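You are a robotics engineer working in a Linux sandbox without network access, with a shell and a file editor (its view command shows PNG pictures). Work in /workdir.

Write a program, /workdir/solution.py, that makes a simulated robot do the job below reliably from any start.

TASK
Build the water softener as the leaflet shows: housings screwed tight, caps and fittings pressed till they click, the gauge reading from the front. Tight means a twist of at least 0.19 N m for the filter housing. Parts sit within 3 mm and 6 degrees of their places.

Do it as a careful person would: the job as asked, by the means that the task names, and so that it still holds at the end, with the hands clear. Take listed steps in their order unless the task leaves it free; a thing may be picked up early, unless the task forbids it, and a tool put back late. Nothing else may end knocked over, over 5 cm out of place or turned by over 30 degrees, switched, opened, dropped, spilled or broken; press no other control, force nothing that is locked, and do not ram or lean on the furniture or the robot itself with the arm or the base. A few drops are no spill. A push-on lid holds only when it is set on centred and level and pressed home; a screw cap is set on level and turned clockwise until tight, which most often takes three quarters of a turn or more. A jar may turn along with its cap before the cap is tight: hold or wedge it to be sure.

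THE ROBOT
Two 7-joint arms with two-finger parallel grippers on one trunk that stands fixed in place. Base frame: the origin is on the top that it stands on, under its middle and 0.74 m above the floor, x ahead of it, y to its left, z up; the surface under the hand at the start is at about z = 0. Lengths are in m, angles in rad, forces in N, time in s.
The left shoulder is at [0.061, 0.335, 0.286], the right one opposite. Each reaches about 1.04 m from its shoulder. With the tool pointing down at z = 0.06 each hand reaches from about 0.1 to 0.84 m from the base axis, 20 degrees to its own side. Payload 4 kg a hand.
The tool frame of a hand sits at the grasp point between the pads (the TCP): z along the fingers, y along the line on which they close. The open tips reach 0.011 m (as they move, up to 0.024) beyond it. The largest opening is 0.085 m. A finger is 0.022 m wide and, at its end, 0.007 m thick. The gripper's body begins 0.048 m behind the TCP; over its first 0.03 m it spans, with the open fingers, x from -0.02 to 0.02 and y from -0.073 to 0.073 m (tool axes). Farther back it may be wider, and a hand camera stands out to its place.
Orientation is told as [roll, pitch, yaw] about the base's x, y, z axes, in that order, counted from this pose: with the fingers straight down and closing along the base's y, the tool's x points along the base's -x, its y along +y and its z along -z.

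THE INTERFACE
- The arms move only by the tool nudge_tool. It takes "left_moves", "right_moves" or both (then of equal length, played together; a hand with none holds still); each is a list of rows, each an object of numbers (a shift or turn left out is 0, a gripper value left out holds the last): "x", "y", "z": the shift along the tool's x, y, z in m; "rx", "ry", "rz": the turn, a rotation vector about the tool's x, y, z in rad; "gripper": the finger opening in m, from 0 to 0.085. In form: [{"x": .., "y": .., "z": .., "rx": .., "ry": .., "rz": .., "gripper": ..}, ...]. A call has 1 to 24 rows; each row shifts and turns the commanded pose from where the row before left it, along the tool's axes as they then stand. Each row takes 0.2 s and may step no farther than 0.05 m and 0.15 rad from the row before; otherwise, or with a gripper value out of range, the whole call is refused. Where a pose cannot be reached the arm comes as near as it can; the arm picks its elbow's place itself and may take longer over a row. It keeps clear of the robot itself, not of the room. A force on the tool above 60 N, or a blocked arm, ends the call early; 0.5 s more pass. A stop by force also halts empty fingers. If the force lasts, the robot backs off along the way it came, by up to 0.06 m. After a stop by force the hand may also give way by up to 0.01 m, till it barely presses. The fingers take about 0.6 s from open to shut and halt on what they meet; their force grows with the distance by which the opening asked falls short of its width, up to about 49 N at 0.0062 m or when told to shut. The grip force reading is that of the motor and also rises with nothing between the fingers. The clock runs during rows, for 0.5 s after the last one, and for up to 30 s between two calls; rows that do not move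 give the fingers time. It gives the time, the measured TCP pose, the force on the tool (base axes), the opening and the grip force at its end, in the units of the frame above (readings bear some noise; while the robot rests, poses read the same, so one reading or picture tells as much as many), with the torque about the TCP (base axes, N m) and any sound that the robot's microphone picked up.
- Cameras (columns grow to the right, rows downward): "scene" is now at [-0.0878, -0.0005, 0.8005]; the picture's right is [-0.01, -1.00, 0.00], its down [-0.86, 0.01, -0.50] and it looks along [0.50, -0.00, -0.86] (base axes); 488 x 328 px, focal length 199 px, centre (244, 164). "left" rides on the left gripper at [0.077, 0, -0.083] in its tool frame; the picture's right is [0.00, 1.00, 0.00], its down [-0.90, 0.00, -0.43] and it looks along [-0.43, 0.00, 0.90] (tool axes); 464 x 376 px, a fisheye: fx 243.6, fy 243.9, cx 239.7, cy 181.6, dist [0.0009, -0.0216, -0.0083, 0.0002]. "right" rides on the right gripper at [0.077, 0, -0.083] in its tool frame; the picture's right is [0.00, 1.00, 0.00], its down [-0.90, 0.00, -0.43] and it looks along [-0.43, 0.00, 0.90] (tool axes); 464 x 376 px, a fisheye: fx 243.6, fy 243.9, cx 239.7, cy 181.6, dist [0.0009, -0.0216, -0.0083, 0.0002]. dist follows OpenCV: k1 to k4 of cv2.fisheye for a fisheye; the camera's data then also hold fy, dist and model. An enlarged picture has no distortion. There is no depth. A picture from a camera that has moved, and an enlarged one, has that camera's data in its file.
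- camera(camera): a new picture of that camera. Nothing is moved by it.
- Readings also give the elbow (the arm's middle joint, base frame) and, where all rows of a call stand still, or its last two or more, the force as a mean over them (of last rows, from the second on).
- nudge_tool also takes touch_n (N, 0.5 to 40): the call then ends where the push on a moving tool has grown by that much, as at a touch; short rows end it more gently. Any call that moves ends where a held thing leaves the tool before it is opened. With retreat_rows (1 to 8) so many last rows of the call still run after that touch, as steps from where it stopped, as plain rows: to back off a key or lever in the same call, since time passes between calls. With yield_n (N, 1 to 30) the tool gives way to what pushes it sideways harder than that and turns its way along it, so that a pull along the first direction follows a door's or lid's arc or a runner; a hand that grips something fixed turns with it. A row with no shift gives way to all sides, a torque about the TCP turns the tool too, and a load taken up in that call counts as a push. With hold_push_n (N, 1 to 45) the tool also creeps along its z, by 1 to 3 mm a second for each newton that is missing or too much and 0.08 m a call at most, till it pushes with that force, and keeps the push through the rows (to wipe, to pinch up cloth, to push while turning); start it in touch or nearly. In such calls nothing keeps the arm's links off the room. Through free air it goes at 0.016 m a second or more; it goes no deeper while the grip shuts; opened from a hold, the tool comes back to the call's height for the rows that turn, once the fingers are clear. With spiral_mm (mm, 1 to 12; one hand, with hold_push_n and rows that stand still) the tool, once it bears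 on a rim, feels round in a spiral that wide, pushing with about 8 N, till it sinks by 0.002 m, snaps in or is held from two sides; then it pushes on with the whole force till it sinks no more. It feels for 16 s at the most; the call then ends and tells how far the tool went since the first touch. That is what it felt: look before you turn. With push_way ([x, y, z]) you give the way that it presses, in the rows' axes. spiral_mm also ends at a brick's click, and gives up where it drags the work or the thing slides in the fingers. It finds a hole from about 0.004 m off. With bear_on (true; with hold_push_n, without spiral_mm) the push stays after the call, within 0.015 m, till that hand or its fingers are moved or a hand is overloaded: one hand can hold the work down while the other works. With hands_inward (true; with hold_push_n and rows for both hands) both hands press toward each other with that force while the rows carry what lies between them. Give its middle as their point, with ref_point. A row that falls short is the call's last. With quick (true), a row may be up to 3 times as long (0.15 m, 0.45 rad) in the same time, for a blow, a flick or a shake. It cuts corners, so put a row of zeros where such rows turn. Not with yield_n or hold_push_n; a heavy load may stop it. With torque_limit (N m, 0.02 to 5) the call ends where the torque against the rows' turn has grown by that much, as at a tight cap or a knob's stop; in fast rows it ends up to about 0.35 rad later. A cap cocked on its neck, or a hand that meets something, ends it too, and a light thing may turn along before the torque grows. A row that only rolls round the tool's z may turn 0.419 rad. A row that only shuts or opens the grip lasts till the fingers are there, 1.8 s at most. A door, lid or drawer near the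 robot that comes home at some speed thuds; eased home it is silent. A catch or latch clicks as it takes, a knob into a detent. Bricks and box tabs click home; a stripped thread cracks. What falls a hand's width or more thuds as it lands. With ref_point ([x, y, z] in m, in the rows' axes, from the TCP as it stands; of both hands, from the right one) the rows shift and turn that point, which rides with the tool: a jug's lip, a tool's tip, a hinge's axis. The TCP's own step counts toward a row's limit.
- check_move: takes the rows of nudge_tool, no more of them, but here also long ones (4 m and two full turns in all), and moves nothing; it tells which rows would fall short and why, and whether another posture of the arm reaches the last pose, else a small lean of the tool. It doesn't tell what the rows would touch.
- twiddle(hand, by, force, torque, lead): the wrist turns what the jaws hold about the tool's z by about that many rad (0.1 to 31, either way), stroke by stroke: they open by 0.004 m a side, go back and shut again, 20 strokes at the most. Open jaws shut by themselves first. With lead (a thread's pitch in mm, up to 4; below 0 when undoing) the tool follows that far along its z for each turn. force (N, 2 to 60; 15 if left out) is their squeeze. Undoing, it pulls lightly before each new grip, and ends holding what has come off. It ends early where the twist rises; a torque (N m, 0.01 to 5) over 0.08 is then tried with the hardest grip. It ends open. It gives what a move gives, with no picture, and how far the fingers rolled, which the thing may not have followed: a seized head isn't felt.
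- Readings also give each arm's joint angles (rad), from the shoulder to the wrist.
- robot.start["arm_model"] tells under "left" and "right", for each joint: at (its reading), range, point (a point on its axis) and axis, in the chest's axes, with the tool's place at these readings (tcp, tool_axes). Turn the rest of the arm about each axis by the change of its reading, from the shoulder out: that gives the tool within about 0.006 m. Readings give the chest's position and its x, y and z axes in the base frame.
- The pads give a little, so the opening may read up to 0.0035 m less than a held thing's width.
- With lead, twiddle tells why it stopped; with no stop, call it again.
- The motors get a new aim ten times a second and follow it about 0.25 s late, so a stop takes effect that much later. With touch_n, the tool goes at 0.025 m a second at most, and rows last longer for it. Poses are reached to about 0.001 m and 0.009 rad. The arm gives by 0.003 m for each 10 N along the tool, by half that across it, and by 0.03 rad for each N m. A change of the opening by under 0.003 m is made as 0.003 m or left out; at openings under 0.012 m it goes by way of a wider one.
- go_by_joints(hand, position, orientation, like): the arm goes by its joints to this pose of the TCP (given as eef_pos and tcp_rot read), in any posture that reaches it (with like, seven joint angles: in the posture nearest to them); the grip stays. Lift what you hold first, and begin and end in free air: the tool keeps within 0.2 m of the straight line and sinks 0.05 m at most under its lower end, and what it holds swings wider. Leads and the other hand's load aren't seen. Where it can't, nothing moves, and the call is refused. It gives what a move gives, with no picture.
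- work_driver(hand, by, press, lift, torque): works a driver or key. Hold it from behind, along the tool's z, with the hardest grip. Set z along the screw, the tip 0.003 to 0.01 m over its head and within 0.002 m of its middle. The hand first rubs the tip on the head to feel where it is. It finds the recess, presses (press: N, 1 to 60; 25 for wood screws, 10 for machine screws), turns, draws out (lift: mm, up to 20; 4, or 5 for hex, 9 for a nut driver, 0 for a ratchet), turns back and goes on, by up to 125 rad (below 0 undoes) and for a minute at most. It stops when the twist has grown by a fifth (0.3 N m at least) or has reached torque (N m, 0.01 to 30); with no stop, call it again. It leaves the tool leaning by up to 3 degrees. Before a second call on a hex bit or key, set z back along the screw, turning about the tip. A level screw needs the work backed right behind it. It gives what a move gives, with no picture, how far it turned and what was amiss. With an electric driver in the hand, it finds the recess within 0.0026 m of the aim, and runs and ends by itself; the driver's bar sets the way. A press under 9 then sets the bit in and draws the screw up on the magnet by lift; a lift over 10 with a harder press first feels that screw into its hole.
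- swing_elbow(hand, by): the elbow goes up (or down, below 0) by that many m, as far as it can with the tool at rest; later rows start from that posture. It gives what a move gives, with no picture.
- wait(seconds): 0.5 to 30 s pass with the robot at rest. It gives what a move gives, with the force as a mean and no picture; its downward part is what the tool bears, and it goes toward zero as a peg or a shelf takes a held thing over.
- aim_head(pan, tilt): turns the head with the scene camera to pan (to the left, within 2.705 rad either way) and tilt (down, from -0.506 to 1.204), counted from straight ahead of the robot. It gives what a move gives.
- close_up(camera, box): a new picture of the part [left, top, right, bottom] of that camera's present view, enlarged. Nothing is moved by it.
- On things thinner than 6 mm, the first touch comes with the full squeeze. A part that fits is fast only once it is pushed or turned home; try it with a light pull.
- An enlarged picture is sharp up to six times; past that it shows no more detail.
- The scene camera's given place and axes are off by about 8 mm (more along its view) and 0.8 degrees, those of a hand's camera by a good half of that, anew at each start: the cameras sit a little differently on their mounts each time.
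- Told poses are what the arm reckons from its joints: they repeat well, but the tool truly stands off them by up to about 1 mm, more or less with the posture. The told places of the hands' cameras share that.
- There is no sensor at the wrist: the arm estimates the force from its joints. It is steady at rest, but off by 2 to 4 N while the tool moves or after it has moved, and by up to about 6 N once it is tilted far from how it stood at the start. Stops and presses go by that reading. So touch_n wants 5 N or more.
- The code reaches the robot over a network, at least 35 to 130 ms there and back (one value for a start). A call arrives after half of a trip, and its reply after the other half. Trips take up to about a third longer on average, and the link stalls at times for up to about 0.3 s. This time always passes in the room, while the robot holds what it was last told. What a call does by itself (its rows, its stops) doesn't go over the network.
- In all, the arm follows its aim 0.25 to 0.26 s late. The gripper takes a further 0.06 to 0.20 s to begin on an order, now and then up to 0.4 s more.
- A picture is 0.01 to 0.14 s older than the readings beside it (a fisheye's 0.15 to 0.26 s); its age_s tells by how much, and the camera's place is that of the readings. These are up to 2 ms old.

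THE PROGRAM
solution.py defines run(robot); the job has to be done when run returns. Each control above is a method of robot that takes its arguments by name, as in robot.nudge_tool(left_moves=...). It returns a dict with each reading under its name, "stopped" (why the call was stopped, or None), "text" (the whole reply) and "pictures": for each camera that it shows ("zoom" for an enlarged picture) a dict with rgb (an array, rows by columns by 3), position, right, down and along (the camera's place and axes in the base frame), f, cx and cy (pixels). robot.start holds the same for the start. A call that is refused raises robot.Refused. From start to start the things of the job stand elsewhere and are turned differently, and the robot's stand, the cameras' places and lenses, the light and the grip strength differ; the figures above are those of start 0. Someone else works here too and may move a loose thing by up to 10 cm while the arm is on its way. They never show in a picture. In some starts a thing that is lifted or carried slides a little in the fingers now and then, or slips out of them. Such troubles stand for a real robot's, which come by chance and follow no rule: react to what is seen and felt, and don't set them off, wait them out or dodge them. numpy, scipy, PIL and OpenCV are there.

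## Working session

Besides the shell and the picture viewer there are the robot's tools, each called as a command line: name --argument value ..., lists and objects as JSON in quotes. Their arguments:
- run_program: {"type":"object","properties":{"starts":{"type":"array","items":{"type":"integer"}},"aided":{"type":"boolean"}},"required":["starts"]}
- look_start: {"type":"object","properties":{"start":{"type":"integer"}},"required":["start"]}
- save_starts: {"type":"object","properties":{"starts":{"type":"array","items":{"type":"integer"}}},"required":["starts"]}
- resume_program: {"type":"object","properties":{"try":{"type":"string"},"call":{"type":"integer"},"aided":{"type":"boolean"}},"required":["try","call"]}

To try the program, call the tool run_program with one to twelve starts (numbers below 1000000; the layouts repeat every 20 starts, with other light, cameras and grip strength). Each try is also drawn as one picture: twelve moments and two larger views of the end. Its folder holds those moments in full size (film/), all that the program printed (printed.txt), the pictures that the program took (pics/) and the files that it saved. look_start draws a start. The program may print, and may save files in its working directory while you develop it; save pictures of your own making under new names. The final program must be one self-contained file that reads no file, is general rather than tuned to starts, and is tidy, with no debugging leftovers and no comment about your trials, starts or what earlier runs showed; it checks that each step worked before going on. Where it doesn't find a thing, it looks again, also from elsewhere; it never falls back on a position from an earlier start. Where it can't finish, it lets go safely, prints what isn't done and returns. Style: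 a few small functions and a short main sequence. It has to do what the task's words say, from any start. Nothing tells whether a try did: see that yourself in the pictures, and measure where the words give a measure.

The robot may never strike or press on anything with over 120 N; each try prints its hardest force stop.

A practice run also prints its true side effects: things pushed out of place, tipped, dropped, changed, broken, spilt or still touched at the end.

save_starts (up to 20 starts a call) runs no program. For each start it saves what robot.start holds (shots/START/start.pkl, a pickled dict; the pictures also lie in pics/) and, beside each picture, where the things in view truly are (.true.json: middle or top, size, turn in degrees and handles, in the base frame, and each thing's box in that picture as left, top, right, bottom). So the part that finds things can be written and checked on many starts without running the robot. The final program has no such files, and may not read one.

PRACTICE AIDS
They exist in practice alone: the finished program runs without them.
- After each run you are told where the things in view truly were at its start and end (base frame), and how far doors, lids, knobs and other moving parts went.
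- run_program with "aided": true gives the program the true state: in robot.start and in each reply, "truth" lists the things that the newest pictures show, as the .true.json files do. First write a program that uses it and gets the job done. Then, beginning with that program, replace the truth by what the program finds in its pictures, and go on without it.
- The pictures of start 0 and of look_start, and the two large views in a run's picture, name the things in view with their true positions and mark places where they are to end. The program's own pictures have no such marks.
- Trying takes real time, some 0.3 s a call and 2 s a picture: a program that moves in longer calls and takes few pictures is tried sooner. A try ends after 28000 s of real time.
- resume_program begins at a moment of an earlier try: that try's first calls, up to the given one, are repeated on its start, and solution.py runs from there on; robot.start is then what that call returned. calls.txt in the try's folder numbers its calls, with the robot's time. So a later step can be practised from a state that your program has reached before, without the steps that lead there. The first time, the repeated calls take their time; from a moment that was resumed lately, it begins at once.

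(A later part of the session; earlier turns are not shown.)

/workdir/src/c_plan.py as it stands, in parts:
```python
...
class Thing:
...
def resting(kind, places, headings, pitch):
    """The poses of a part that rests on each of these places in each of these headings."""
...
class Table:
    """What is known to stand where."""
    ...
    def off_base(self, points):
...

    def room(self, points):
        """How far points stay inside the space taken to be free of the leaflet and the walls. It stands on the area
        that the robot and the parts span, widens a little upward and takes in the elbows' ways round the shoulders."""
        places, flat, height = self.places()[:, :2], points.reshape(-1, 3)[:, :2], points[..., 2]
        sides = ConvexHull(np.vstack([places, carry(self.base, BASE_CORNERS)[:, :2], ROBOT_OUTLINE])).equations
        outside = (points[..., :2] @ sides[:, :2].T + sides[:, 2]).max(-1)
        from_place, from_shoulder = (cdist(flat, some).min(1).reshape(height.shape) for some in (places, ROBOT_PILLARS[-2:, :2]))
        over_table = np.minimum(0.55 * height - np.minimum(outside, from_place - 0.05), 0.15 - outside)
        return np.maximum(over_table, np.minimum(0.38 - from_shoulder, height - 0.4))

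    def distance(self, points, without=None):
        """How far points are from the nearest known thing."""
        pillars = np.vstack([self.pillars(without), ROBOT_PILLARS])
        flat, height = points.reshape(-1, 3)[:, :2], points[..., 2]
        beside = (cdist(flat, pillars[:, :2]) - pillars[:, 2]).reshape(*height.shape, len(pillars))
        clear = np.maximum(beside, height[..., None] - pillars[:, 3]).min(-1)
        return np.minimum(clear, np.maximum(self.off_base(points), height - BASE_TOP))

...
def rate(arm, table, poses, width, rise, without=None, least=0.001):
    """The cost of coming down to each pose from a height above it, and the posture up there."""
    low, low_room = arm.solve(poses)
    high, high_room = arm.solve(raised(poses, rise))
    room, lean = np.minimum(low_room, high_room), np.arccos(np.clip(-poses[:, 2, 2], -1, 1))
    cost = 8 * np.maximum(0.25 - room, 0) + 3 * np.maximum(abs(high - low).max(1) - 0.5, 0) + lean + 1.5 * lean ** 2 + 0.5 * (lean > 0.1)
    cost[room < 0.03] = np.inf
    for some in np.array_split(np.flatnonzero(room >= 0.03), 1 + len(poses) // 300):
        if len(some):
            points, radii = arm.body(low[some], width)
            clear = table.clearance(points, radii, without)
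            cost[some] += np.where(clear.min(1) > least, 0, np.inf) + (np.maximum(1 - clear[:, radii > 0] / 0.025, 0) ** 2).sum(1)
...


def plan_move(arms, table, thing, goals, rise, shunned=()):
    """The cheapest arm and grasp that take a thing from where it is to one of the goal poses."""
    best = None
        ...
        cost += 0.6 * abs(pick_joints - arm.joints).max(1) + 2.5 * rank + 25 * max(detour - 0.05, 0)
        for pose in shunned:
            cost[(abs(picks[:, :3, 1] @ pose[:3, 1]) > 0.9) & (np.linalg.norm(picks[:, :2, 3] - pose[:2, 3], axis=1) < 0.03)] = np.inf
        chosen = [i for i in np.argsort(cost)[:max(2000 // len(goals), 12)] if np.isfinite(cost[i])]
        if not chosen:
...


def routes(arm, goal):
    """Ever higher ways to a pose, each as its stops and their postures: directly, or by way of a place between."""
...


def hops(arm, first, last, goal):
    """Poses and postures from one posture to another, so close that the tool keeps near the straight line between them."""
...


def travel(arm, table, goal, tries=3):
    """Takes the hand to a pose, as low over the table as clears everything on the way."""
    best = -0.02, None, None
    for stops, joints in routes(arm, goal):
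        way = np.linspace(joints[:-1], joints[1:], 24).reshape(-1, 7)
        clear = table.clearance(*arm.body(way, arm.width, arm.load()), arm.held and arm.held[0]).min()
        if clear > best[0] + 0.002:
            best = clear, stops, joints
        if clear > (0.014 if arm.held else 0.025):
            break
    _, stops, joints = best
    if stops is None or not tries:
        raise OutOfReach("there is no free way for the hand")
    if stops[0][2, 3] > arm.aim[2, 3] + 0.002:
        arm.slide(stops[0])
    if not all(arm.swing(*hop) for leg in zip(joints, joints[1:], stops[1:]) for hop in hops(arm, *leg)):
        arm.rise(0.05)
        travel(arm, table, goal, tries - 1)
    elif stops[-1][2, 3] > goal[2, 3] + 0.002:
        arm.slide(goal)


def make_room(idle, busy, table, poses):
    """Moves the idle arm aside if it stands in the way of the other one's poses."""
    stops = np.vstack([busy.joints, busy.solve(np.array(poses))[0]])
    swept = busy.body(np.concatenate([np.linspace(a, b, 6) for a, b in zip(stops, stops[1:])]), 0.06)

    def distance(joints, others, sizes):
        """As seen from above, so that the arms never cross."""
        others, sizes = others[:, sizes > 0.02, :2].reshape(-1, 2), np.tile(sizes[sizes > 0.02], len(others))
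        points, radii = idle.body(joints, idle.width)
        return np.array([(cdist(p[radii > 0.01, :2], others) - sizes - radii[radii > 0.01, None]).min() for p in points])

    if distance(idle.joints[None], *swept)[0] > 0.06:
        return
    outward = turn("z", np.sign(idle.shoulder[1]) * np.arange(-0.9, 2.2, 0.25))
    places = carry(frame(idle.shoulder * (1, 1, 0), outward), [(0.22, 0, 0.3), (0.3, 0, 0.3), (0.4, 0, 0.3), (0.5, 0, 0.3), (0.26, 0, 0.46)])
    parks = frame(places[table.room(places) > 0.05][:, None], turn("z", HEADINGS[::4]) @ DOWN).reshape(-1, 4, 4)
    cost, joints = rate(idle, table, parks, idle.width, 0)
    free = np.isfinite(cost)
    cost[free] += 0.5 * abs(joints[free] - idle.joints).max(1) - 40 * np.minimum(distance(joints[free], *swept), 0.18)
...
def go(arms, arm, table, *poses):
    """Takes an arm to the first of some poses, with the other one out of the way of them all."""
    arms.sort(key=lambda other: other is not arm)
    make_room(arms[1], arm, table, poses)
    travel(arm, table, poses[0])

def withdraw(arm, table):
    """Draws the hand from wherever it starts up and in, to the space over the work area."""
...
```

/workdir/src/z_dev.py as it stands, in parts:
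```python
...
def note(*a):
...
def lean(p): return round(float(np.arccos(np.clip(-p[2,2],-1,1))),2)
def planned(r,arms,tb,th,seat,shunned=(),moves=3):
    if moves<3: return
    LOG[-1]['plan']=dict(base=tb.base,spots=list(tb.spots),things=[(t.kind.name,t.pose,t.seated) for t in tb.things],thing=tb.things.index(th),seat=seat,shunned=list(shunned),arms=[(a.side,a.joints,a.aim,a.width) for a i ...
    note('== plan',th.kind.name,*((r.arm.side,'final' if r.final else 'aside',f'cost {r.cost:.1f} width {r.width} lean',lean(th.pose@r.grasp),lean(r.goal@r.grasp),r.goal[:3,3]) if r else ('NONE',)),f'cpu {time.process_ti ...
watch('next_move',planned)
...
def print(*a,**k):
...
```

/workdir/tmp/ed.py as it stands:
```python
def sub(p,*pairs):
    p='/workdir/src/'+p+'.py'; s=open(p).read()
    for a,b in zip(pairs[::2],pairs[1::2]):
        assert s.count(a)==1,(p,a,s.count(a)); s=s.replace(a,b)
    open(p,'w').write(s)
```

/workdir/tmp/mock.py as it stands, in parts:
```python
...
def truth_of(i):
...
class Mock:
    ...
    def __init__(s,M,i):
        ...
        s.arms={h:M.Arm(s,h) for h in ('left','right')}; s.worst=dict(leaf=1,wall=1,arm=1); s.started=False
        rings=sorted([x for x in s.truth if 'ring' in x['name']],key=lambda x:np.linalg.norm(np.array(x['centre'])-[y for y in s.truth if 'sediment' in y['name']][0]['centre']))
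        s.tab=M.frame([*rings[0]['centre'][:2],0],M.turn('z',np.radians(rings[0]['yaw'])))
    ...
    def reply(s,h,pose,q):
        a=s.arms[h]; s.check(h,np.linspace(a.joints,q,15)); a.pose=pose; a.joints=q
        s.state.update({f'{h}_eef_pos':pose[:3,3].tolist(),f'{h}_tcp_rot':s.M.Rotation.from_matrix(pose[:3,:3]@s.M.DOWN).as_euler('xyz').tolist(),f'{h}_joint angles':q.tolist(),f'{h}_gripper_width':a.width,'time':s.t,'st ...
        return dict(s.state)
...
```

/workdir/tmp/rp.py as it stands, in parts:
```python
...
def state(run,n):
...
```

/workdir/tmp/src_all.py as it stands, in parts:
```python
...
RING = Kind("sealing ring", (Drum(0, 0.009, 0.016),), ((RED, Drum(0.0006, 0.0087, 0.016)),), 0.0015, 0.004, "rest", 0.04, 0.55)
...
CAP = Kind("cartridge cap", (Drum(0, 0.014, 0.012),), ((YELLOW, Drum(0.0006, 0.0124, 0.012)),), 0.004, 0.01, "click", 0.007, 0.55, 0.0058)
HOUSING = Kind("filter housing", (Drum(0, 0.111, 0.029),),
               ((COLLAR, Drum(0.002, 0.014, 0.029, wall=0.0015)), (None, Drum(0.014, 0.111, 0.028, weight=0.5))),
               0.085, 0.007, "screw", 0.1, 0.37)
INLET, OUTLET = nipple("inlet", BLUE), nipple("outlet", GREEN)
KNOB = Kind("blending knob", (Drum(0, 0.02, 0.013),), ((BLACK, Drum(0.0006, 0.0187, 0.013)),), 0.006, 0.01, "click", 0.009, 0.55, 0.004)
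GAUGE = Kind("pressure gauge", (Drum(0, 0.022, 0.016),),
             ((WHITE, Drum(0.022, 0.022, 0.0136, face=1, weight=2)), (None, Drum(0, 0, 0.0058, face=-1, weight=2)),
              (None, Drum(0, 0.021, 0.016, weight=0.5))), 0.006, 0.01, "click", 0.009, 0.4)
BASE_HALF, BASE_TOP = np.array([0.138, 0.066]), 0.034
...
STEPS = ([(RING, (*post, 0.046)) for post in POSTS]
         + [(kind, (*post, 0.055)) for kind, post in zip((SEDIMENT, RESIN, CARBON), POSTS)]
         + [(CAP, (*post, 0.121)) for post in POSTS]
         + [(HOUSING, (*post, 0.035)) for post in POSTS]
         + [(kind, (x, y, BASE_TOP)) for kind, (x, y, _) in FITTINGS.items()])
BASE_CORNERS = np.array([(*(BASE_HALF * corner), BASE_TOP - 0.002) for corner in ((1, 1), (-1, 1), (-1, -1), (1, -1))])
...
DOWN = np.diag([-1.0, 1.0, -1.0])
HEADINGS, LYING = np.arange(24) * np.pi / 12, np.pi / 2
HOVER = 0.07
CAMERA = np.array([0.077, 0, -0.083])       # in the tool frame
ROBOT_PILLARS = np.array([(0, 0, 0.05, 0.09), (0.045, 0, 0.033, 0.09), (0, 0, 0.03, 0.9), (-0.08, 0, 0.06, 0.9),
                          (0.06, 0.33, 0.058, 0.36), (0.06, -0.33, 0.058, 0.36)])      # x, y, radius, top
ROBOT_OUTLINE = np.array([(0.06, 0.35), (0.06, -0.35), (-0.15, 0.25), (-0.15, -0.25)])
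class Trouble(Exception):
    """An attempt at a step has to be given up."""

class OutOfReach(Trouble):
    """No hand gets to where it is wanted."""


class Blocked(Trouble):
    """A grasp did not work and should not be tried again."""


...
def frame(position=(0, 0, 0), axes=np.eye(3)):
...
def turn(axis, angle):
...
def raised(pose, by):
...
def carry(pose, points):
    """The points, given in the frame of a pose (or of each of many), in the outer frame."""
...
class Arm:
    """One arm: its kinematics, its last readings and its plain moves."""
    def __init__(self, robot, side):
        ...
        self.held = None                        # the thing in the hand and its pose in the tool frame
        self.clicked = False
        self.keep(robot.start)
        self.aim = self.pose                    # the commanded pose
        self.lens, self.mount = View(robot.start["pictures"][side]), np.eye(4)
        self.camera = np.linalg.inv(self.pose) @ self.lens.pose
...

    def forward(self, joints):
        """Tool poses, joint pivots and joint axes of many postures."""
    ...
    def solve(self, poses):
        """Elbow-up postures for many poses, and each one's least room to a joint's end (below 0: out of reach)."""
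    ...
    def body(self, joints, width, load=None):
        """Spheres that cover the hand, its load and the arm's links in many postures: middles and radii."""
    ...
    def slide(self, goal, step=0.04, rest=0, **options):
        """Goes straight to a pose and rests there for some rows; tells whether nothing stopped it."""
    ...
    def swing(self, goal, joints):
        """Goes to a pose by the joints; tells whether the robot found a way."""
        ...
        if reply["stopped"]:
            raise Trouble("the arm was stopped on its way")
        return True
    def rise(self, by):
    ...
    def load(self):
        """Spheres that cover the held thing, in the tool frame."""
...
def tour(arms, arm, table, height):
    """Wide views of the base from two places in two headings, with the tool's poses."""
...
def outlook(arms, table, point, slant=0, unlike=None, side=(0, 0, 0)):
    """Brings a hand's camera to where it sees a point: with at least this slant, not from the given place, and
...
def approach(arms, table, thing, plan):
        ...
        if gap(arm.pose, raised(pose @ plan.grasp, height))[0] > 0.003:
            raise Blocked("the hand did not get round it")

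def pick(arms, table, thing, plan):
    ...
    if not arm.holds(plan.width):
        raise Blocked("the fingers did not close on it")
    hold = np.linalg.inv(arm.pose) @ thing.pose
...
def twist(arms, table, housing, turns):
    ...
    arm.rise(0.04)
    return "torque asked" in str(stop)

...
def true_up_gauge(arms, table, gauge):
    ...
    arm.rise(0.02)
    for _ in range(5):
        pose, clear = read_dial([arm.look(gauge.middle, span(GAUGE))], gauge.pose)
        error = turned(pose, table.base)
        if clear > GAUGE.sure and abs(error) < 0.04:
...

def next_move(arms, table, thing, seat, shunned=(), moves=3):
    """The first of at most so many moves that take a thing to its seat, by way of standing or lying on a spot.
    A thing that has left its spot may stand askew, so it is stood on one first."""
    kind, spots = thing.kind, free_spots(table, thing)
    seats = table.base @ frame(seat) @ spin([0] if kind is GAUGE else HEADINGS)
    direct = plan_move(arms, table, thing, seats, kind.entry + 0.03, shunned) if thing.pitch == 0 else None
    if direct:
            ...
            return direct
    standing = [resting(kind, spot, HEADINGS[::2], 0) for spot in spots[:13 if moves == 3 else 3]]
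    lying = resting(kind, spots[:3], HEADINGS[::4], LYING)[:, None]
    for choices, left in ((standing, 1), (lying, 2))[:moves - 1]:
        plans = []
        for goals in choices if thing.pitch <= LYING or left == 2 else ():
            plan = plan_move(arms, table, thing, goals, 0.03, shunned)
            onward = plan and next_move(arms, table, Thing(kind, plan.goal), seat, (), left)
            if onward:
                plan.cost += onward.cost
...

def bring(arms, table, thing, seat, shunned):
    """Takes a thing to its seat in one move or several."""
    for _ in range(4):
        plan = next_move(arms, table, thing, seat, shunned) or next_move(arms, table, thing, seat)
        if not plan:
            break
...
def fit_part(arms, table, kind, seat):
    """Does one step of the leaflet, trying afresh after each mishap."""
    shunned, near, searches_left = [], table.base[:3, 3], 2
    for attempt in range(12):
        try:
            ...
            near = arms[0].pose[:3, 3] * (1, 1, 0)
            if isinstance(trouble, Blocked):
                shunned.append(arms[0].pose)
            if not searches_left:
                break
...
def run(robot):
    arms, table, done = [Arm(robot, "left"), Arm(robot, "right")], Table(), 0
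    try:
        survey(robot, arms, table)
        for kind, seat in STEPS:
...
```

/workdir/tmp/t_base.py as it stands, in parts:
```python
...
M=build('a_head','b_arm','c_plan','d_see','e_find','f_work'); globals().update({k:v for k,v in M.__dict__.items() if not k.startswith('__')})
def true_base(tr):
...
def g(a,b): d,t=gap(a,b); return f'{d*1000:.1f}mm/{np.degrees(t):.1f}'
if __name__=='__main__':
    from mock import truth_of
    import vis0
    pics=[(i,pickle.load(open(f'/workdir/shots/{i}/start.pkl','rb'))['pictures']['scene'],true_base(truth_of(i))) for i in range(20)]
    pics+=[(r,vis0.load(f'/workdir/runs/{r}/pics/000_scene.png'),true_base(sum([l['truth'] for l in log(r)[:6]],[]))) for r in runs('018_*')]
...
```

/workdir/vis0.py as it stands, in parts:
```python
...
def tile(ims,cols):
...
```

View /workdir/runs/027_start16/room.png

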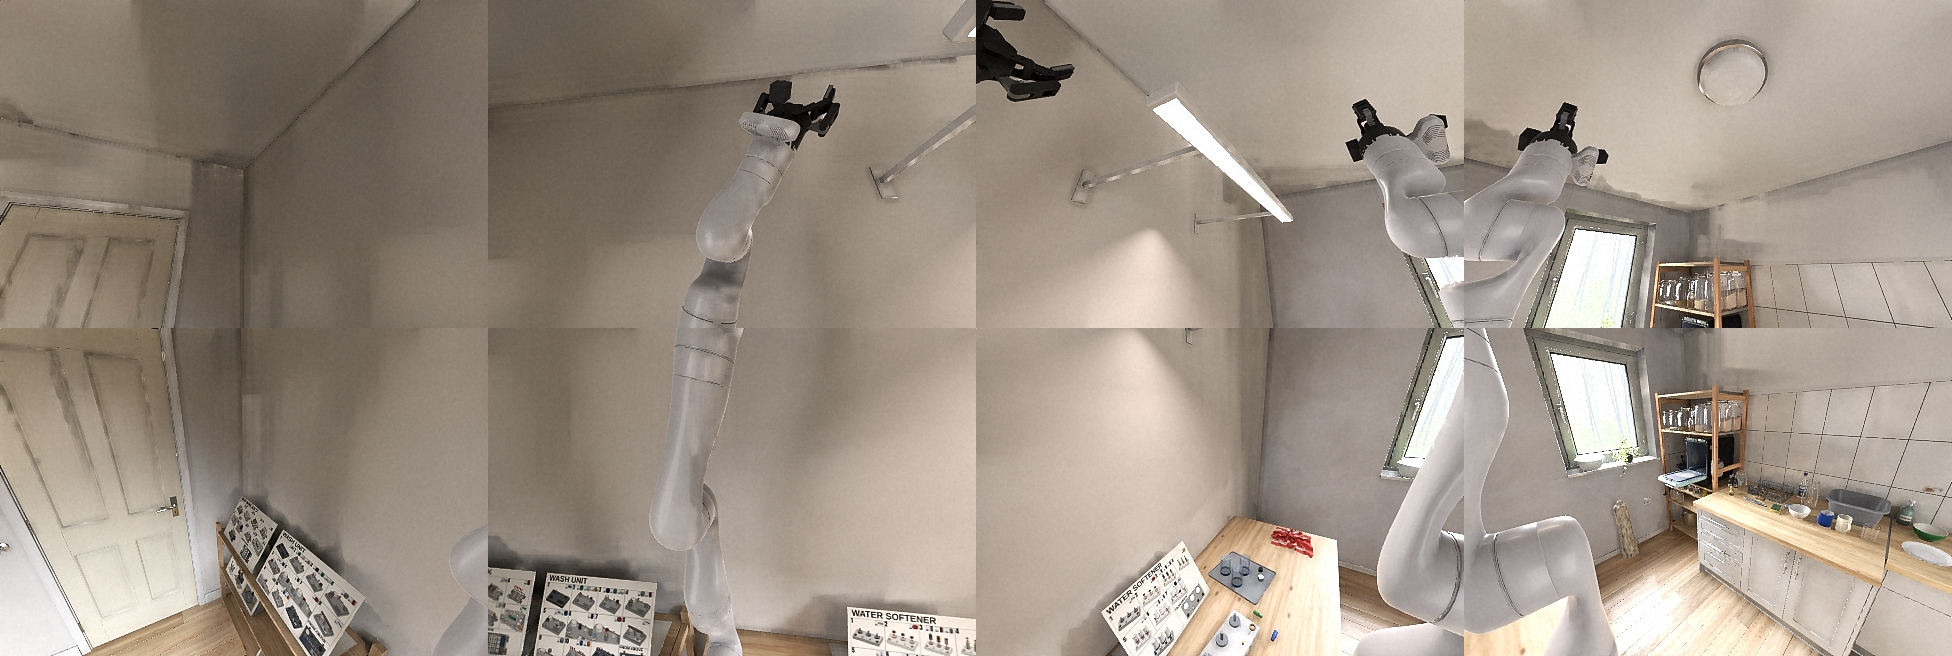

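```bash
cd /workdir && cp -r src src_027 && cat > tmp/e1.py <<'EOF'
from ed import sub
sub('a_head','''class OutOfReach(Trouble):
    """No hand gets to where it is wanted."""


class Blocked(Trouble):
    """A grasp did not work and should not be tried again."""
''','''class OutOfReach(Trouble):
    """No hand gets to where it is wanted."""
''')
sub('b_arm','''        self.clicked = False
        self.keep(robot.start)''','''        self.clicked = False
        self.shunned = []                       # poses that did not work
        self.other = None
        self.keep(robot.start)''',
'''    def forward(self, joints):''','''    def shun(self, pose, why):
        self.shunned.append(pose)
        raise OutOfReach(why)

    def forward(self, joints):''',
'''            raise Trouble("the arm was stopped on its way")''','''            self.shun(goal, "the arm was stopped on its way")''')
s=open('/workdir/src/c_plan.py').read()
a=s.index('    def room(self'); b=s.index('    def distance(self, points, without')
s=s[:a]+'''    def room(self, points):
        """How far points stay inside the space taken to be free of the leaflet and the furniture. It stands on the area
        that the robot and the parts span, widens upward and ends at the wall, along which the parts are laid out."""
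        places, flat, height = self.places()[:, :2], points[..., :2], points[..., 2]
        sides = ConvexHull(np.vstack([places, carry(self.base, BASE_CORNERS)[:, :2], ROBOT_OUTLINE])).equations
        outside = (flat @ sides[:, :2].T + sides[:, 2]).max(-1)
        from_place = cdist(flat.reshape(-1, 2), places).min(1).reshape(height.shape)
        layout = np.array([spot[:2] for spot, _ in self.spots] or places)
        back = np.linalg.svd(layout - layout.mean(0))[2][1]
        back *= np.sign(back @ layout.mean(0))
        wall = (np.vstack([layout, ROBOT_OUTLINE]) @ back).max() + WALL_GAP
        return np.min([0.55 * height - np.minimum(outside, from_place - 0.05), wall - flat @ back, HEADROOM - height], 0)

'''+s[b:]
a=s.index('def routes('); b=s.index('def hops(')
s=s[:a]+'''def lifted(arm, pose, level):
    """A pose raised to a level, or as far toward it as the arm reaches, and its posture."""
    poses = frame(np.outer(np.linspace(0, max(level - pose[2, 3], 0), 16), (0, 0, 1))) @ pose
    joints, room = arm.solve(poses)
    last = np.cumprod(room[1:] > 0).sum()
    return poses[last], joints[last]


def routes(arm, goal):
    """Ever higher ways to a pose, each as its stops and their postures: directly, or by way of a place between."""
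    lowest = min(arm.aim[2, 3], goal[2, 3])
    for level in np.arange(lowest, max(lowest, 0.44) + 0.02, 0.02):
        (start, first), (end, last) = lifted(arm, arm.aim, level), lifted(arm, goal, level)
        first = first if start[2, 3] > arm.aim[2, 3] else arm.joints
        yield [start, end], np.array([first, last])
        for ahead in (0, 0.12):
            place = np.maximum((start[:3, 3] + end[:3, 3]) / 2 + (ahead, 0, 0), (-1, -1, level))
            middle = frame(place, arm.forward((first + last)[None] / 2)[0][0, :3, :3])
            between, room = arm.solve(middle[None])
            if room > 0:
                yield [start, middle, end], np.vstack([first, between, last])


def best_route(arm, table, goal):
    """The lowest way to a pose that keeps well clear of everything, or else the clearest: its risk, stops and postures."""
    best, margin = (np.inf, None, None), 0.014 if arm.held else 0.025
    others, sizes = arm.other.body(arm.other.joints[None], arm.other.width)
    for stops, joints in routes(arm, goal):
        points, radii = arm.body(np.concatenate(np.linspace(joints[:-1], joints[1:], 24, axis=1)), arm.width, arm.load())
        from_other = (cdist(points.reshape(-1, 3), others[0]) - sizes).min(1).reshape(points.shape[:2]) - 0.015
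        clear = (np.min([table.distance(points, arm.held and arm.held[0]), points[..., 2], from_other], 0) - radii).min(1)
        room = (table.room(points) - radii).min(1)
        risk = 2 * max(margin - clear.min(), 0) + max(0.01 - room.min(), 0) + np.maximum(-room, 0).mean()
        if clear.min() > min(0.004, *clear[[0, -1]]) - 0.002 and room.min() > min(0, *room[[0, -1]]) - 0.025 and risk < best[0] - 0.002:
            best = risk, stops, joints
        if best[0] < 0.002:
            break
    return best


'''+s[b:]
a=s.index('def travel('); b=s.index('def go(')
s=s[:a]+'''def travel(arm, table, goal, tries=3):
    """Takes the hand to a pose. If the robot refuses the way, it is tried again from higher up."""
    _, stops, joints = best_route(arm, table, goal)
    if stops is None or not tries:
        arm.shun(goal, "there is no free way for the hand")
    if stops[0][2, 3] > arm.aim[2, 3] + 0.002:
        arm.slide(stops[0])
    if not all(arm.swing(*hop) for leg in zip(joints, joints[1:], stops[1:]) for hop in hops(arm, *leg)):
        arm.rise(0.05)
        travel(arm, table, goal, tries - 1)
    elif stops[-1][2, 3] > goal[2, 3] + 0.002:
        arm.slide(goal)


def make_room(idle, table, poses):
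    """Moves the idle arm aside if it stands in the way of the other one's poses."""
    busy = idle.other
    stops = np.vstack([busy.joints, busy.solve(np.array(poses))[0]])
    swept, sizes = busy.body(np.concatenate(np.linspace(stops[:-1], stops[1:], 6, axis=1)), 0.06)
    swept, sizes = swept[:, sizes > 0.02, :2].reshape(-1, 2), np.tile(sizes[sizes > 0.02], len(swept))

    def distance(joints):
        """As seen from above, so that the arms never cross."""
        points, radii = idle.body(joints, idle.width)
        return np.array([(cdist(p[radii > 0.01, :2], swept) - sizes - radii[radii > 0.01, None]).min() for p in points])

    if distance(idle.joints[None])[0] > 0.06:
        return
    outward = turn("z", np.sign(idle.shoulder[1]) * np.arange(-0.9, 2.2, 0.2))
    places = carry(frame(idle.shoulder * (1, 1, 0), outward), [(0.22, 0, 0.3), (0.3, 0, 0.3), (0.4, 0, 0.3), (0.5, 0, 0.3), (0.22, 0, 0.44)])
    parks = frame(places[table.room(places) > 0.05][:, None], turn("z", HEADINGS[::4]) @ DOWN).reshape(-1, 4, 4)
    cost, joints = rate(idle, table, parks, idle.width, 0)
    free = np.isfinite(cost)
    cost[free] += 0.5 * abs(joints[free] - idle.joints).max(1) - 40 * np.minimum(distance(joints[free]), 0.18)
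    near = np.r_[abs(idle.joints[0] - joints[:, 0]) < 1.5]
    best = np.inf, None
    for i in [*np.argsort(cost)[:4], *np.argsort(np.where(near, cost, np.inf))[:8]]:
        if cost[i] < best[0]:
            best = min(best, (cost[i] + 100 * best_route(idle, table, parks[i])[0], i), key=lambda park: park[0])
    if best[1] is not None:
        travel(idle, table, parks[best[1]])


'''+s[b:]
open('/workdir/src/c_plan.py','w').write(s)
sub('c_plan','make_room(arms[1], arm, table, poses)','make_room(arm.other, table, poses)',
'''def plan_move(arms, table, thing, goals, rise, shunned=()):''','''def plan_move(arms, table, thing, goals, rise):''',
'''        for pose in shunned:
            cost[(abs(picks[:, :3, 1] @ pose[:3, 1]) > 0.9) & (np.linalg.norm(picks[:, :2, 3] - pose[:2, 3], axis=1) < 0.03)] = np.inf
''','',
'''    cost[room < 0.03] = np.inf
''','''    cost[room < 0.03] = np.inf
    for pose in arm.shunned:
        cost += 20 * ((abs(poses[:, :3, 1] @ pose[:3, 1]) > 0.9) & (np.linalg.norm(poses[:, :2, 3] - pose[:2, 3], axis=1) < 0.03))
''')
sub('a_head','''HOVER = 0.07
''','''HOVER = 0.07
WALL_GAP, HEADROOM = 0.19, 0.9      # the free space behind the hindmost part and over the table
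''')
sub('f_work','raise Blocked("the hand did not get round it")','arm.shun(arm.pose, "the hand did not get round it")',
'raise Blocked("the fingers did not close on it")','arm.shun(arm.pose, "the fingers did not close on it")',
'''def next_move(arms, table, thing, seat, shunned=(), moves=3):
    """The first of at most so many moves that take a thing to its seat, by way of standing or lying on a spot.
''','''def next_move(arms, table, thing, seat, moves=4):
    """The first of at most so many moves that take a thing to its seat, by way of resting on spots.
''','kind.entry + 0.03, shunned) if','kind.entry + 0.03) if',
'''    standing = [resting(kind, spot, HEADINGS[::2], 0) for spot in spots[:13 if moves == 3 else 3]]
    lying = resting(kind, spots[:3], HEADINGS[::4], LYING)[:, None]
    for choices, left in ((standing, 1), (lying, 2))[:moves - 1]:
        plans = []
        for goals in choices if thing.pitch <= LYING or left == 2 else ():
            plan = plan_move(arms, table, thing, goals, 0.03, shunned)
            onward = plan and next_move(arms, table, Thing(kind, plan.goal), seat, (), left)
''','''    stages = ([resting(kind, spot, HEADINGS[::2], 0) for spot in spots[:13 if moves == 4 else 3]],
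              resting(kind, spots[:3], HEADINGS[::4], LYING)[:, None], [resting(kind, spot, HEADINGS[::4], np.pi) for spot in spots[:3]])
    for stage, choices in enumerate(stages[:moves - 1]):
        plans = []
        for goals in choices if abs(stage * LYING - thing.pitch) < 2 else ():
            plan = plan_move(arms, table, thing, goals, 0.03)
            onward = plan and next_move(arms, table, Thing(kind, plan.goal), seat, stage + 1)
''',
'''def bring(arms, table, thing, seat, shunned):''','''def bring(arms, table, thing, seat):''',
'''    for _ in range(4):
        plan = next_move(arms, table, thing, seat, shunned) or next_move(arms, table, thing, seat)
''','''    for _ in range(5):
        plan = next_move(arms, table, thing, seat)
''',
'''    shunned, near, searches_left = [], table.base[:3, 3], 2
''','''    near, searches_left = table.base[:3, 3], 2
    arms[0].shunned, arms[1].shunned = [], []
''','bring(arms, table, thing, seat, shunned)','bring(arms, table, thing, seat)',
'''            if isinstance(trouble, Blocked):
                shunned.append(arms[0].pose)
''','',
'''Table(), 0
''','''Table(), 0
    arms[0].other, arms[1].other = arms[::-1]
''')
sub('z_dev','seat,shunned=(),moves=3):\n    if moves<3: return','seat,moves=4):\n    if moves<4: return','shunned=list(shunned)','shunned=[]',"LOG[-1]['plan']=dict(","LOG[-1].setdefault('plans',[]).append(dict(n=arms[0].robot.n,","for a in arms])\n    note('== plan'","for a in arms]))\n    note('== plan'")
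sub('x_drop',"Table()\n","Table(); arms[0].other,arms[1].other=arms[::-1]\n")
EOF
cd tmp && python e1.py && cat > dry.py <<'EOF'
"""Whole job on an ideal kinematic robot with perfect sight; reports near misses and planning failures."""
from t_base import *
from mock import truth_of
import sys,types,collections
KINDS={k.name:k for k,_ in STEPS}
class Bot:
    class Refused(Exception): pass
    def __init__(s,i):
        s.start=dict(pickle.load(open(f'/workdir/shots/{i}/start.pkl','rb'))); s.state=dict(s.start); s.t=0; s.truth=tr=truth_of(i)
        s.arms={h:Arm(s,h) for h in ('left','right')}; a,b=s.arms.values(); a.other,b.other=b,a
        at=lambda n:np.array([t['centre'][:2] for t in tr if n in t['name']])
        d=at('sediment')[0]-at('carbon')[0]; d/=np.linalg.norm(d); s.tab=frame((*at('sediment')[0],0),turn('z',np.arctan2(d[1],d[0])))
        s.rng=rng=np.random.default_rng(i); s.table=tb=Table(); tb.base=true_base(tr)
        for t in tr:
            if t['name'] in KINDS:
                k=KINDS[t['name']]; lying='nipple' in k.name; z=round(t['centre'][2]-(k.radius if lying else k.height/2),3); z=0.004*(z>0.002)
                tb.things.append(Thing(k,resting(k,(*t['centre'][:2],z),[np.radians(t['yaw'])+np.pi/2*lying],LYING*lying)[0]))
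        g=[t for t in tb.things if t.kind is GAUGE]
        if not g:
            h=at('housing').mean(0); tb.things.append(Thing(GAUGE,frame((*h,0.004))@frame(s.tab[:3,:3]@(0.035,-0.13,0)))); g=tb.things[-1:]
        tb.things.append(Thing(KNOB,frame(s.tab[:3,:3]@(0.0616,0.0244,0))@g[0].pose))
        tb.spots=[(t.place,t.kind.radius) for t in tb.things if t.pitch==0]; s.back=max(carry(np.linalg.inv(s.tab),[p])[0,1] for p,_ in tb.spots)
        s.worst=dict(leaf=1,wall=1,arm=1,thing=1); s.swings=0; s.on=False
    def check(s,h,qs,travel):
        a=s.arms[h]; p,r=a.body(qs,a.width,a.load()); l=carry(np.linalg.inv(s.tab),p)
        wall=s.back+0.235-l[...,1]-r
        leaf=np.max([(0.095+0.577*l[...,2]-l[...,1])*0.866,abs(l[...,0]-0.273)-0.19,l[...,2]-0.27],0)-r
        o=a.other; po,ro=o.body(o.joints[None],o.width)
        arm=(cdist(p.reshape(-1,3),po[0])-ro-np.tile(r,len(p))[:,None]).min()
        thing=(s.table.distance(p,a.held and a.held[0])-r).min() if travel else 1
        if s.on:
            for k,v in (('leaf',leaf.min()),('wall',wall.min()),('arm',arm),('thing',thing)): s.worst[k]=min(s.worst[k],round(float(v),3))
    def reply(s,h,pose,q,travel=False):
        a=s.arms[h]; s.check(h,np.linspace(a.joints,q,15),travel)
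        s.state.update({f'{h}_eef_pos':pose[:3,3].tolist(),f'{h}_tcp_rot':Rotation.from_matrix(pose[:3,:3]@DOWN).as_euler('xyz').tolist(),f'{h}_joint angles':q.tolist(),f'{h}_gripper_width':a.width,'time':s.t,'stopped':None})
        return dict(s.state)
    def nudge_tool(s,left_moves=None,right_moves=None,**kw):
        h='left' if left_moves else 'right'; a=s.arms[h]; p=a.pose
        for r in left_moves or right_moves:
            p=p@frame([r.get(k,0) for k in 'xyz'],Rotation.from_rotvec([r.get('r'+k,0) for k in 'xyz']).as_matrix()); s.t+=0.2
            a.width=r.get('gripper',a.width)
        s.t+=0.6; q=a.solve(p[None])[0][0]
        if abs(q-a.joints).max()>2.5 and s.on: q[[4,6]]+=np.pi*np.round((a.joints-q)[[4,6]]/np.pi); q[5]*=np.sign(q[5]*a.joints[5]) if abs(q[4]-a.solve(p[None])[0][0,4])>1 else 1
        return s.reply(h,p,q)
    def go_by_joints(s,hand,position,orientation,like):
        s.t+=1+abs(np.array(like)-s.arms[hand].joints).max()/0.36; s.swings+=1
        return s.reply(hand,frame(position,Rotation.from_euler('xyz',orientation).as_matrix()@DOWN),np.array(like),True)
    def twiddle(s,**kw): s.t+=40; return {**s.state,'stopped':'torque asked'}
def look(s,point=None,span=0): s.lens.pose=s.pose@s.camera; s.robot.t+=0.7
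Arm.look=look; Arm.holds=lambda s,w:bool(s.held) or True; Arm.lower=lambda s,goal:(s.slide(raised(goal,0.008)),True)[1]
Arm.press=lambda s,extra=0:setattr(s,'clicked',True)
M.examine=lambda v,t,*a,**k:t.pose; M.aim_load=lambda arm,plan:plan.goal@np.linalg.inv(arm.held[1]); M.check_base=lambda *a:None
M.shows_seated=lambda *a:True; M.read_dial=lambda v,p:(p,1)
NOTES=[]; M.print=lambda *a:NOTES.append(str(a[0]))
POSE={RING:(1,0,0),CAP:(.4,.4,.2),KNOB:(.3,.5,.2),GAUGE:(.3,.5,.2),HOUSING:(.2,.8,0),INLET:(0,1,0),OUTLET:(0,1,0)}
def fall(bot,thing,seat,rng):
    tb=bot.table; k=thing.kind; a,b=thing.place,carry(tb.base,[seat])[0]
    while True:
        f=rng.uniform(0.1,1); p=a*(1-f)+b*f+rng.normal(0,0.05,3); pitch=LYING*rng.choice(3,p=POSE.get(k,(.1,.9,0)))
        off=tb.off_base(p); p[2]=BASE_TOP if off<-0.005 else 0.004*(cdist([p[:2]],[s[:2] for s,_ in tb.spots]).min()<0.055)
        thing.pose=resting(k,p,[rng.uniform(0,6.3)],pitch)[0]
        axis=carry(thing.pose,np.linspace((0,0,0.004),(0,0,k.height-0.004),7)) if pitch==LYING else thing.middle[None]
        r=k.radius if pitch==LYING else 0; pts=np.vstack([axis+np.cross(thing.pose[:3,2],(0,0,1))*d for d in (-r,0,r)]) if pitch==LYING else thing.place+(0,0,0.002)+k.radius*np.column_stack([np.cos(HEADINGS),np.sin(HEADINGS),0*HEADINGS])
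        if tb.distance(pts,thing).min()>0.0005 and carry(np.linalg.inv(bot.tab),[p])[0,1]<0.08: return
def job(i,odds=0,seed=0):
    bot=Bot(i); tb=bot.table; arms=list(bot.arms.values()); rng=np.random.default_rng(seed*100+i); t0=time.time(); NOTES.clear(); out=[]; drops=0
    for a in arms: withdraw(a,tb)
    bot.on=True
    for a in tuple(arms): list(tour(arms,a,tb,0.18))
    for t in tb.things: outlook(arms,tb,t.middle,0.3*(t.kind is HOUSING))
    for kind,seat in STEPS:
        th=min([t for t in tb.things if t.kind is kind and not t.seated],key=lambda t:np.linalg.norm(t.place-tb.base[:3,3])); dropped=rng.random()<odds
        try:
            if dropped:
                fall(bot,th,seat,rng); drops+=1; where=carry(np.linalg.inv(tb.base),[th.middle])[0].round(3).tolist(),round(th.pitch,1),round(float(tb.off_base(th.middle)),3)
                keep=pickle.dumps(dict(base=tb.base,spots=tb.spots,things=[(t.kind.name,t.pose,t.seated) for t in tb.things],thing=tb.things.index(th),seat=seat,shunned=[],arms=[(a.side,a.joints,a.aim,a.width) for a in arms]))
                for side in (-1,1): outlook(arms,tb,th.middle,0.4,side=side*th.pose[:3,2 if th.pitch==LYING else 0])
            fit_part(arms,tb,kind,seat)
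        except Trouble as e:
            out.append((kind.name[:12],NOTES[-1].split(': ')[-1][:12] if NOTES else str(e),*(where if dropped else ['NOT DROPPED'])))
            if dropped: open(f'/workdir/tmp/fails/{i}_{seed}_{STEPS.index((kind,seat))}.pkl','wb').write(keep)
            for a in arms: a.held=None
            th.pose,th.seated=tb.base@frame(seat),True; arms[0].rise(max(0.26-arms[0].aim[2,3],0))
    notes=collections.Counter(n.split(': ')[-1][:14] for n in NOTES)
    print(i,'t',round(bot.t),'swings',bot.swings,'cpu',round(time.time()-t0),*(f'{k} {v}' for k,v in bot.worst.items()),f'drops {drops}'*bool(odds),dict(notes) or '',*(f'\n     FAIL {o}' for o in out),flush=True)
if __name__=='__main__':
    odds,seed=float(sys.argv[1]),int(sys.argv[2])
    for i in eval(sys.argv[3]): job(i,odds,seed)
EOF
mkdir -p fails; export OMP_NUM_THREADS=1; (python dry.py 0 0 "range(0,20,2)" > d0.txt 2>&1 &  python dry.py 0 0 "range(1,20,2)" > d1.txt 2>&1; wait); cat d0.txt d1.txt | sort -n | cut -c1-200
```

```text
0 t 684 swings 87 cpu 15 leaf 0.019 wall 0.114 arm -0.029 thing 0.014  
1 t 709 swings 88 cpu 19 leaf 0.023 wall 0.091 arm 0.076 thing 0.013  
2 t 736 swings 92 cpu 17 leaf 0.002 wall 0.108 arm -0.049 thing 0.014  {'there is no fr': 2}
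3 t 721 swings 87 cpu 17 leaf 0.043 wall 0.02 arm 0.055 thing 0.01  
4 t 671 swings 84 cpu 14 leaf 0.029 wall 0.076 arm 0.021 thing 0.014  
5 t 675 swings 88 cpu 12 leaf 0.04 wall 0.093 arm 0.02 thing 0.009  
6 t 796 swings 100 cpu 21 leaf 0.045 wall 0.078 arm 0.068 thing 0.006  
7 t 735 swings 90 cpu 20 leaf 0.052 wall 0.028 arm 0.045 thing 0.009  
8 t 667 swings 80 cpu 8 leaf 0.027 wall 0.083 arm 0.103 thing 0.014  
9 t 691 swings 93 cpu 8 leaf 0.023 wall 0.066 arm 0.047 thing 0.014  
10 t 672 swings 87 cpu 9 leaf 0.026 wall 0.085 arm 0.086 thing 0.013  
11 t 739 swings 99 cpu 10 leaf 0.044 wall 0.03 arm 0.074 thing 0.005  
12 t 831 swings 108 cpu 19 leaf 0.04 wall 0.069 arm 0.043 thing -0.01  
13 t 663 swings 75 cpu 10 leaf 0.028 wall 0.111 arm 0.062 thing 0.013  
14 t 719 swings 93 cpu 18 leaf 0.023 wall 0.105 arm 0.034 thing 0.014  
15 t 755 swings 92 cpu 13 leaf 0.029 wall 0.062 arm 0.043 thing 0.01  
16 t 684 swings 82 cpu 12 leaf 0.041 wall 0.081 arm -0.032 thing 0.01  
17 t 658 swings 84 cpu 8 leaf 0.045 wall 0.097 arm 0.077 thing 0.014  
18 t 660 swings 83 cpu 13 leaf 0.042 wall 0.078 arm 0.019 thing 0.009  
19 t 746 swings 89 cpu 21 leaf 0.029 wall 0.066 arm 0.045 thing 0.003  
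```

```bash
cd /workdir/tmp && python - <<'EOF'
s=open('dry.py').read()
s=s.replace("""        if s.on:
""","""        if s.on and os.environ.get('V') and (arm<0.02 or thing<0.002 or leaf.min()<0.005):
            f=sys._getframe(2); who=[]
            while f and len(who)<7: who.append(f.f_code.co_name); f=f.f_back
            print('   ',h,'<'.join(who[1:]),f'arm {arm:.3f} thing {thing:.3f} leaf {leaf.min():.3f}',a.forward(qs[[0,-1]])[0][:,:3,3].round(2).tolist(),'other',o.pose[:3,3].round(2),o.joints.round(1))
        if s.on:
""",1).replace('import sys,','import os,sys,')
open('dry.py','w').write(s)
EOF
export OMP_NUM_THREADS=1; V=1 python dry.py 0 0 "[0,2,12]" | cut -c1-230 | head -40
```

```text
    right nudge<slide<travel<go<approach<pick arm -0.024 thing 1.000 leaf 0.123 [[0.21, 0.13, 0.42], [0.21, 0.13, 0.14]] other [0.27 0.26 0.3 ] [ 0.3 -0.2  0.   2.1 -0.   1.3 -2.4]
    right nudge<grip<approach<pick<bring<fit_part arm 0.013 thing 1.000 leaf 0.123 [[0.21, 0.13, 0.14], [0.21, 0.13, 0.14]] other [0.27 0.26 0.3 ] [ 0.3 -0.2  0.   2.1 -0.   1.3 -2.4]
    right nudge<slide<approach<pick<bring<fit_part arm 0.013 thing 1.000 leaf 0.119 [[0.21, 0.13, 0.14], [0.21, 0.13, 0.09]] other [0.27 0.26 0.3 ] [ 0.3 -0.2  0.   2.1 -0.   1.3 -2.4]
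    right swing<<genexpr><travel<go<approach<pick arm -0.018 thing 0.037 leaf 0.129 [[0.27, 0.01, 0.16], [0.16, 0.18, 0.16]] other [0.27 0.26 0.3 ] [ 0.3 -0.2  0.   2.1 -0.   1.3 -2.4]
    right nudge<slide<travel<go<approach<pick arm -0.016 thing 1.000 leaf 0.168 [[0.16, 0.18, 0.16], [0.16, 0.18, 0.14]] other [0.27 0.26 0.3 ] [ 0.3 -0.2  0.   2.1 -0.   1.3 -2.4]
    right nudge<grip<approach<pick<bring<fit_part arm -0.006 thing 1.000 leaf 0.168 [[0.16, 0.18, 0.14], [0.16, 0.18, 0.14]] other [0.27 0.26 0.3 ] [ 0.3 -0.2  0.   2.1 -0.   1.3 -2.4]
    right nudge<slide<approach<pick<bring<fit_part arm -0.006 thing 1.000 leaf 0.168 [[0.16, 0.18, 0.14], [0.16, 0.18, 0.09]] other [0.27 0.26 0.3 ] [ 0.3 -0.2  0.   2.1 -0.   1.3 -2.4]
    right nudge<slide<approach<pick<bring<fit_part arm 0.013 thing 1.000 leaf 0.168 [[0.16, 0.18, 0.09], [0.16, 0.18, 0.07]] other [0.27 0.26 0.3 ] [ 0.3 -0.2  0.   2.1 -0.   1.3 -2.4]
    right nudge<grip<pick<bring<fit_part<job arm 0.016 thing 1.000 leaf 0.168 [[0.16, 0.18, 0.07], [0.16, 0.18, 0.07]] other [0.27 0.26 0.3 ] [ 0.3 -0.2  0.   2.1 -0.   1.3 -2.4]
    right nudge<slide<rise<pick<bring<fit_part arm 0.011 thing 1.000 leaf 0.168 [[0.16, 0.18, 0.07], [0.16, 0.18, 0.1]] other [0.27 0.26 0.3 ] [ 0.3 -0.2  0.   2.1 -0.   1.3 -2.4]
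    right nudge<slide<travel<insert<place<bring arm -0.029 thing 1.000 leaf 0.168 [[0.16, 0.18, 0.1], [0.16, 0.18, 0.44]] other [0.27 0.26 0.3 ] [ 0.3 -0.2  0.   2.1 -0.   1.3 -2.4]
    right swing<<genexpr><travel<insert<place<bring arm -0.014 thing 0.046 leaf 0.255 [[0.16, 0.18, 0.44], [0.24, 0.04, 0.44]] other [0.27 0.26 0.3 ] [ 0.3 -0.2  0.   2.1 -0.   1.3 -2.4]
0 t 684 swings 87 cpu 16 leaf 0.019 wall 0.114 arm -0.029 thing 0.014  
    right swing<<genexpr><travel<insert<place<bring arm 0.145 thing 0.015 leaf 0.002 [[0.73, -0.22, 0.11], [0.54, -0.14, 0.11]] other [0.37 0.07 0.3 ] [ 0.7  0.2  0.   1.6 -0.   1.3 -1.7]
    right swing<<genexpr><travel<set_down<bring<fit_part arm -0.049 thing 0.065 leaf 0.024 [[0.48, -0.02, 0.17], [0.22, 0.05, 0.22]] other [0.25 0.22 0.44] [ 0.5 -0.2  0.   1.6 -0.   1.7 -2.6]
    right nudge<slide<travel<set_down<bring<fit_part arm -0.043 thing 1.000 leaf 0.101 [[0.22, 0.05, 0.22], [0.22, 0.05, 0.06]] other [0.25 0.22 0.44] [ 0.5 -0.2  0.   1.6 -0.   1.7 -2.6]
    right nudge<slide<rise<recover<fit_part<job arm -0.018 thing 1.000 leaf 0.112 [[0.22, 0.05, 0.09], [0.22, 0.05, 0.15]] other [0.25 0.22 0.44] [ 0.5 -0.2  0.   1.6 -0.   1.7 -2.6]
    left nudge<slide<travel<make_room<go<approach arm -0.018 thing 1.000 leaf 0.193 [[0.25, 0.22, 0.44], [0.25, 0.22, 0.46]] other [0.22 0.05 0.15] [ 1.3  1.  -0.   1.1  0.2  1.8  0.2]
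    left swing<<genexpr><travel<make_room<go<approach arm -0.003 thing 0.132 leaf 0.203 [[0.25, 0.22, 0.46], [0.25, 0.22, 0.46]] other [0.22 0.05 0.15] [ 1.3  1.  -0.   1.1  0.2  1.8  0.2]
    left nudge<slide<travel<make_room<go<approach arm -0.018 thing 1.000 leaf 0.193 [[0.25, 0.22, 0.46], [0.25, 0.22, 0.44]] other [0.22 0.05 0.15] [ 1.3  1.  -0.   1.1  0.2  1.8  0.2]
    right swing<<genexpr><travel<go<approach<pick arm -0.019 thing 0.035 leaf 0.135 [[0.22, 0.05, 0.15], [0.22, 0.03, 0.11]] other [0.25 0.22 0.44] [ 0.5 -0.2  0.   1.6 -0.   1.7 -2.6]
2 t 736 swings 92 cpu 17 leaf 0.002 wall 0.108 arm -0.049 thing 0.014  {'there is no fr': 2}
    right swing<<genexpr><travel<make_room<go<approach arm 0.115 thing -0.010 leaf 0.085 [[0.28, 0.45, 0.2], [0.4, 0.28, 0.26]] other [0.14 0.62 0.3 ] [-1.3  0.   0.   1.9 -0.   1.3  2.3]
12 t 831 swings 108 cpu 14 leaf 0.04 wall 0.069 arm 0.043 thing -0.01  
```

```bash
cd /workdir/tmp && python - <<'EOF'
from ed import sub
sub('c_plan','(0.22, 0, 0.44)]','(0.12, 0, 0.44)]')
s=open('dry.py').read()
s=s.replace("'other',o.pose[:3,3].round(2),o.joints.round(1))","'other',o.pose[:3,3].round(2),'at',p.reshape(-1,3)[(s.table.distance(p,a.held and a.held[0])-r).argmin()].round(2))")
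open('dry.py','w').write(s)
EOF
export OMP_NUM_THREADS=1; (V=1 python dry.py 0 0 "range(0,20,2)" > d0.txt 2>&1 & V=1 python dry.py 0 0 "range(1,20,2)" > d1.txt 2>&1; wait); cat d0.txt d1.txt | cut -c1-200 | head -60
```

```text
0 t 681 swings 82 cpu 15 leaf 0.019 wall 0.104 arm 0.098 thing 0.014  
    right swing<<genexpr><travel<insert<place<bring arm 0.485 thing 0.015 leaf 0.002 [[0.73, -0.22, 0.11], [0.54, -0.14, 0.11]] other [0.15 0.41 0.44] at [ 0.56 -0.14  0.2 ]
2 t 697 swings 83 cpu 14 leaf 0.002 wall 0.11 arm 0.08 thing 0.012  
4 t 671 swings 80 cpu 13 leaf 0.029 wall 0.072 arm 0.09 thing 0.014  
6 t 804 swings 104 cpu 19 leaf 0.045 wall 0.085 arm 0.057 thing 0.006  
8 t 674 swings 82 cpu 7 leaf 0.038 wall 0.083 arm 0.086 thing 0.014  
10 t 652 swings 79 cpu 9 leaf 0.026 wall 0.094 arm 0.082 thing 0.013  
    right swing<<genexpr><travel<make_room<go<approach arm 0.127 thing -0.010 leaf 0.085 [[0.28, 0.45, 0.2], [0.4, 0.28, 0.26]] other [0.14 0.62 0.3 ] at [0.13 0.36 0.17]
12 t 839 swings 109 cpu 19 leaf 0.04 wall 0.069 arm 0.041 thing -0.01  
14 t 689 swings 84 cpu 16 leaf 0.031 wall 0.109 arm 0.09 thing 0.014  
16 t 688 swings 82 cpu 12 leaf 0.041 wall 0.085 arm 0.071 thing 0.012  
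18 t 655 swings 79 cpu 12 leaf 0.042 wall 0.071 arm 0.073 thing 0.013  
1 t 699 swings 84 cpu 19 leaf 0.023 wall 0.091 arm 0.076 thing 0.013  
3 t 715 swings 84 cpu 17 leaf 0.043 wall 0.052 arm 0.051 thing 0.01  
5 t 656 swings 77 cpu 12 leaf 0.04 wall 0.083 arm 0.08 thing 0.013  
7 t 741 swings 92 cpu 19 leaf 0.035 wall 0.043 arm 0.086 thing 0.009  
9 t 688 swings 90 cpu 8 leaf 0.023 wall 0.066 arm 0.059 thing 0.014  
11 t 725 swings 90 cpu 9 leaf 0.035 wall 0.046 arm 0.086 thing 0.005  
13 t 689 swings 85 cpu 8 leaf 0.028 wall 0.111 arm 0.062 thing 0.013  
15 t 757 swings 93 cpu 12 leaf 0.029 wall 0.062 arm 0.043 thing 0.01  
17 t 654 swings 83 cpu 8 leaf 0.045 wall 0.097 arm 0.088 thing 0.014  
19 t 751 swings 89 cpu 20 leaf 0.029 wall 0.066 arm 0.045 thing 0.003  
```

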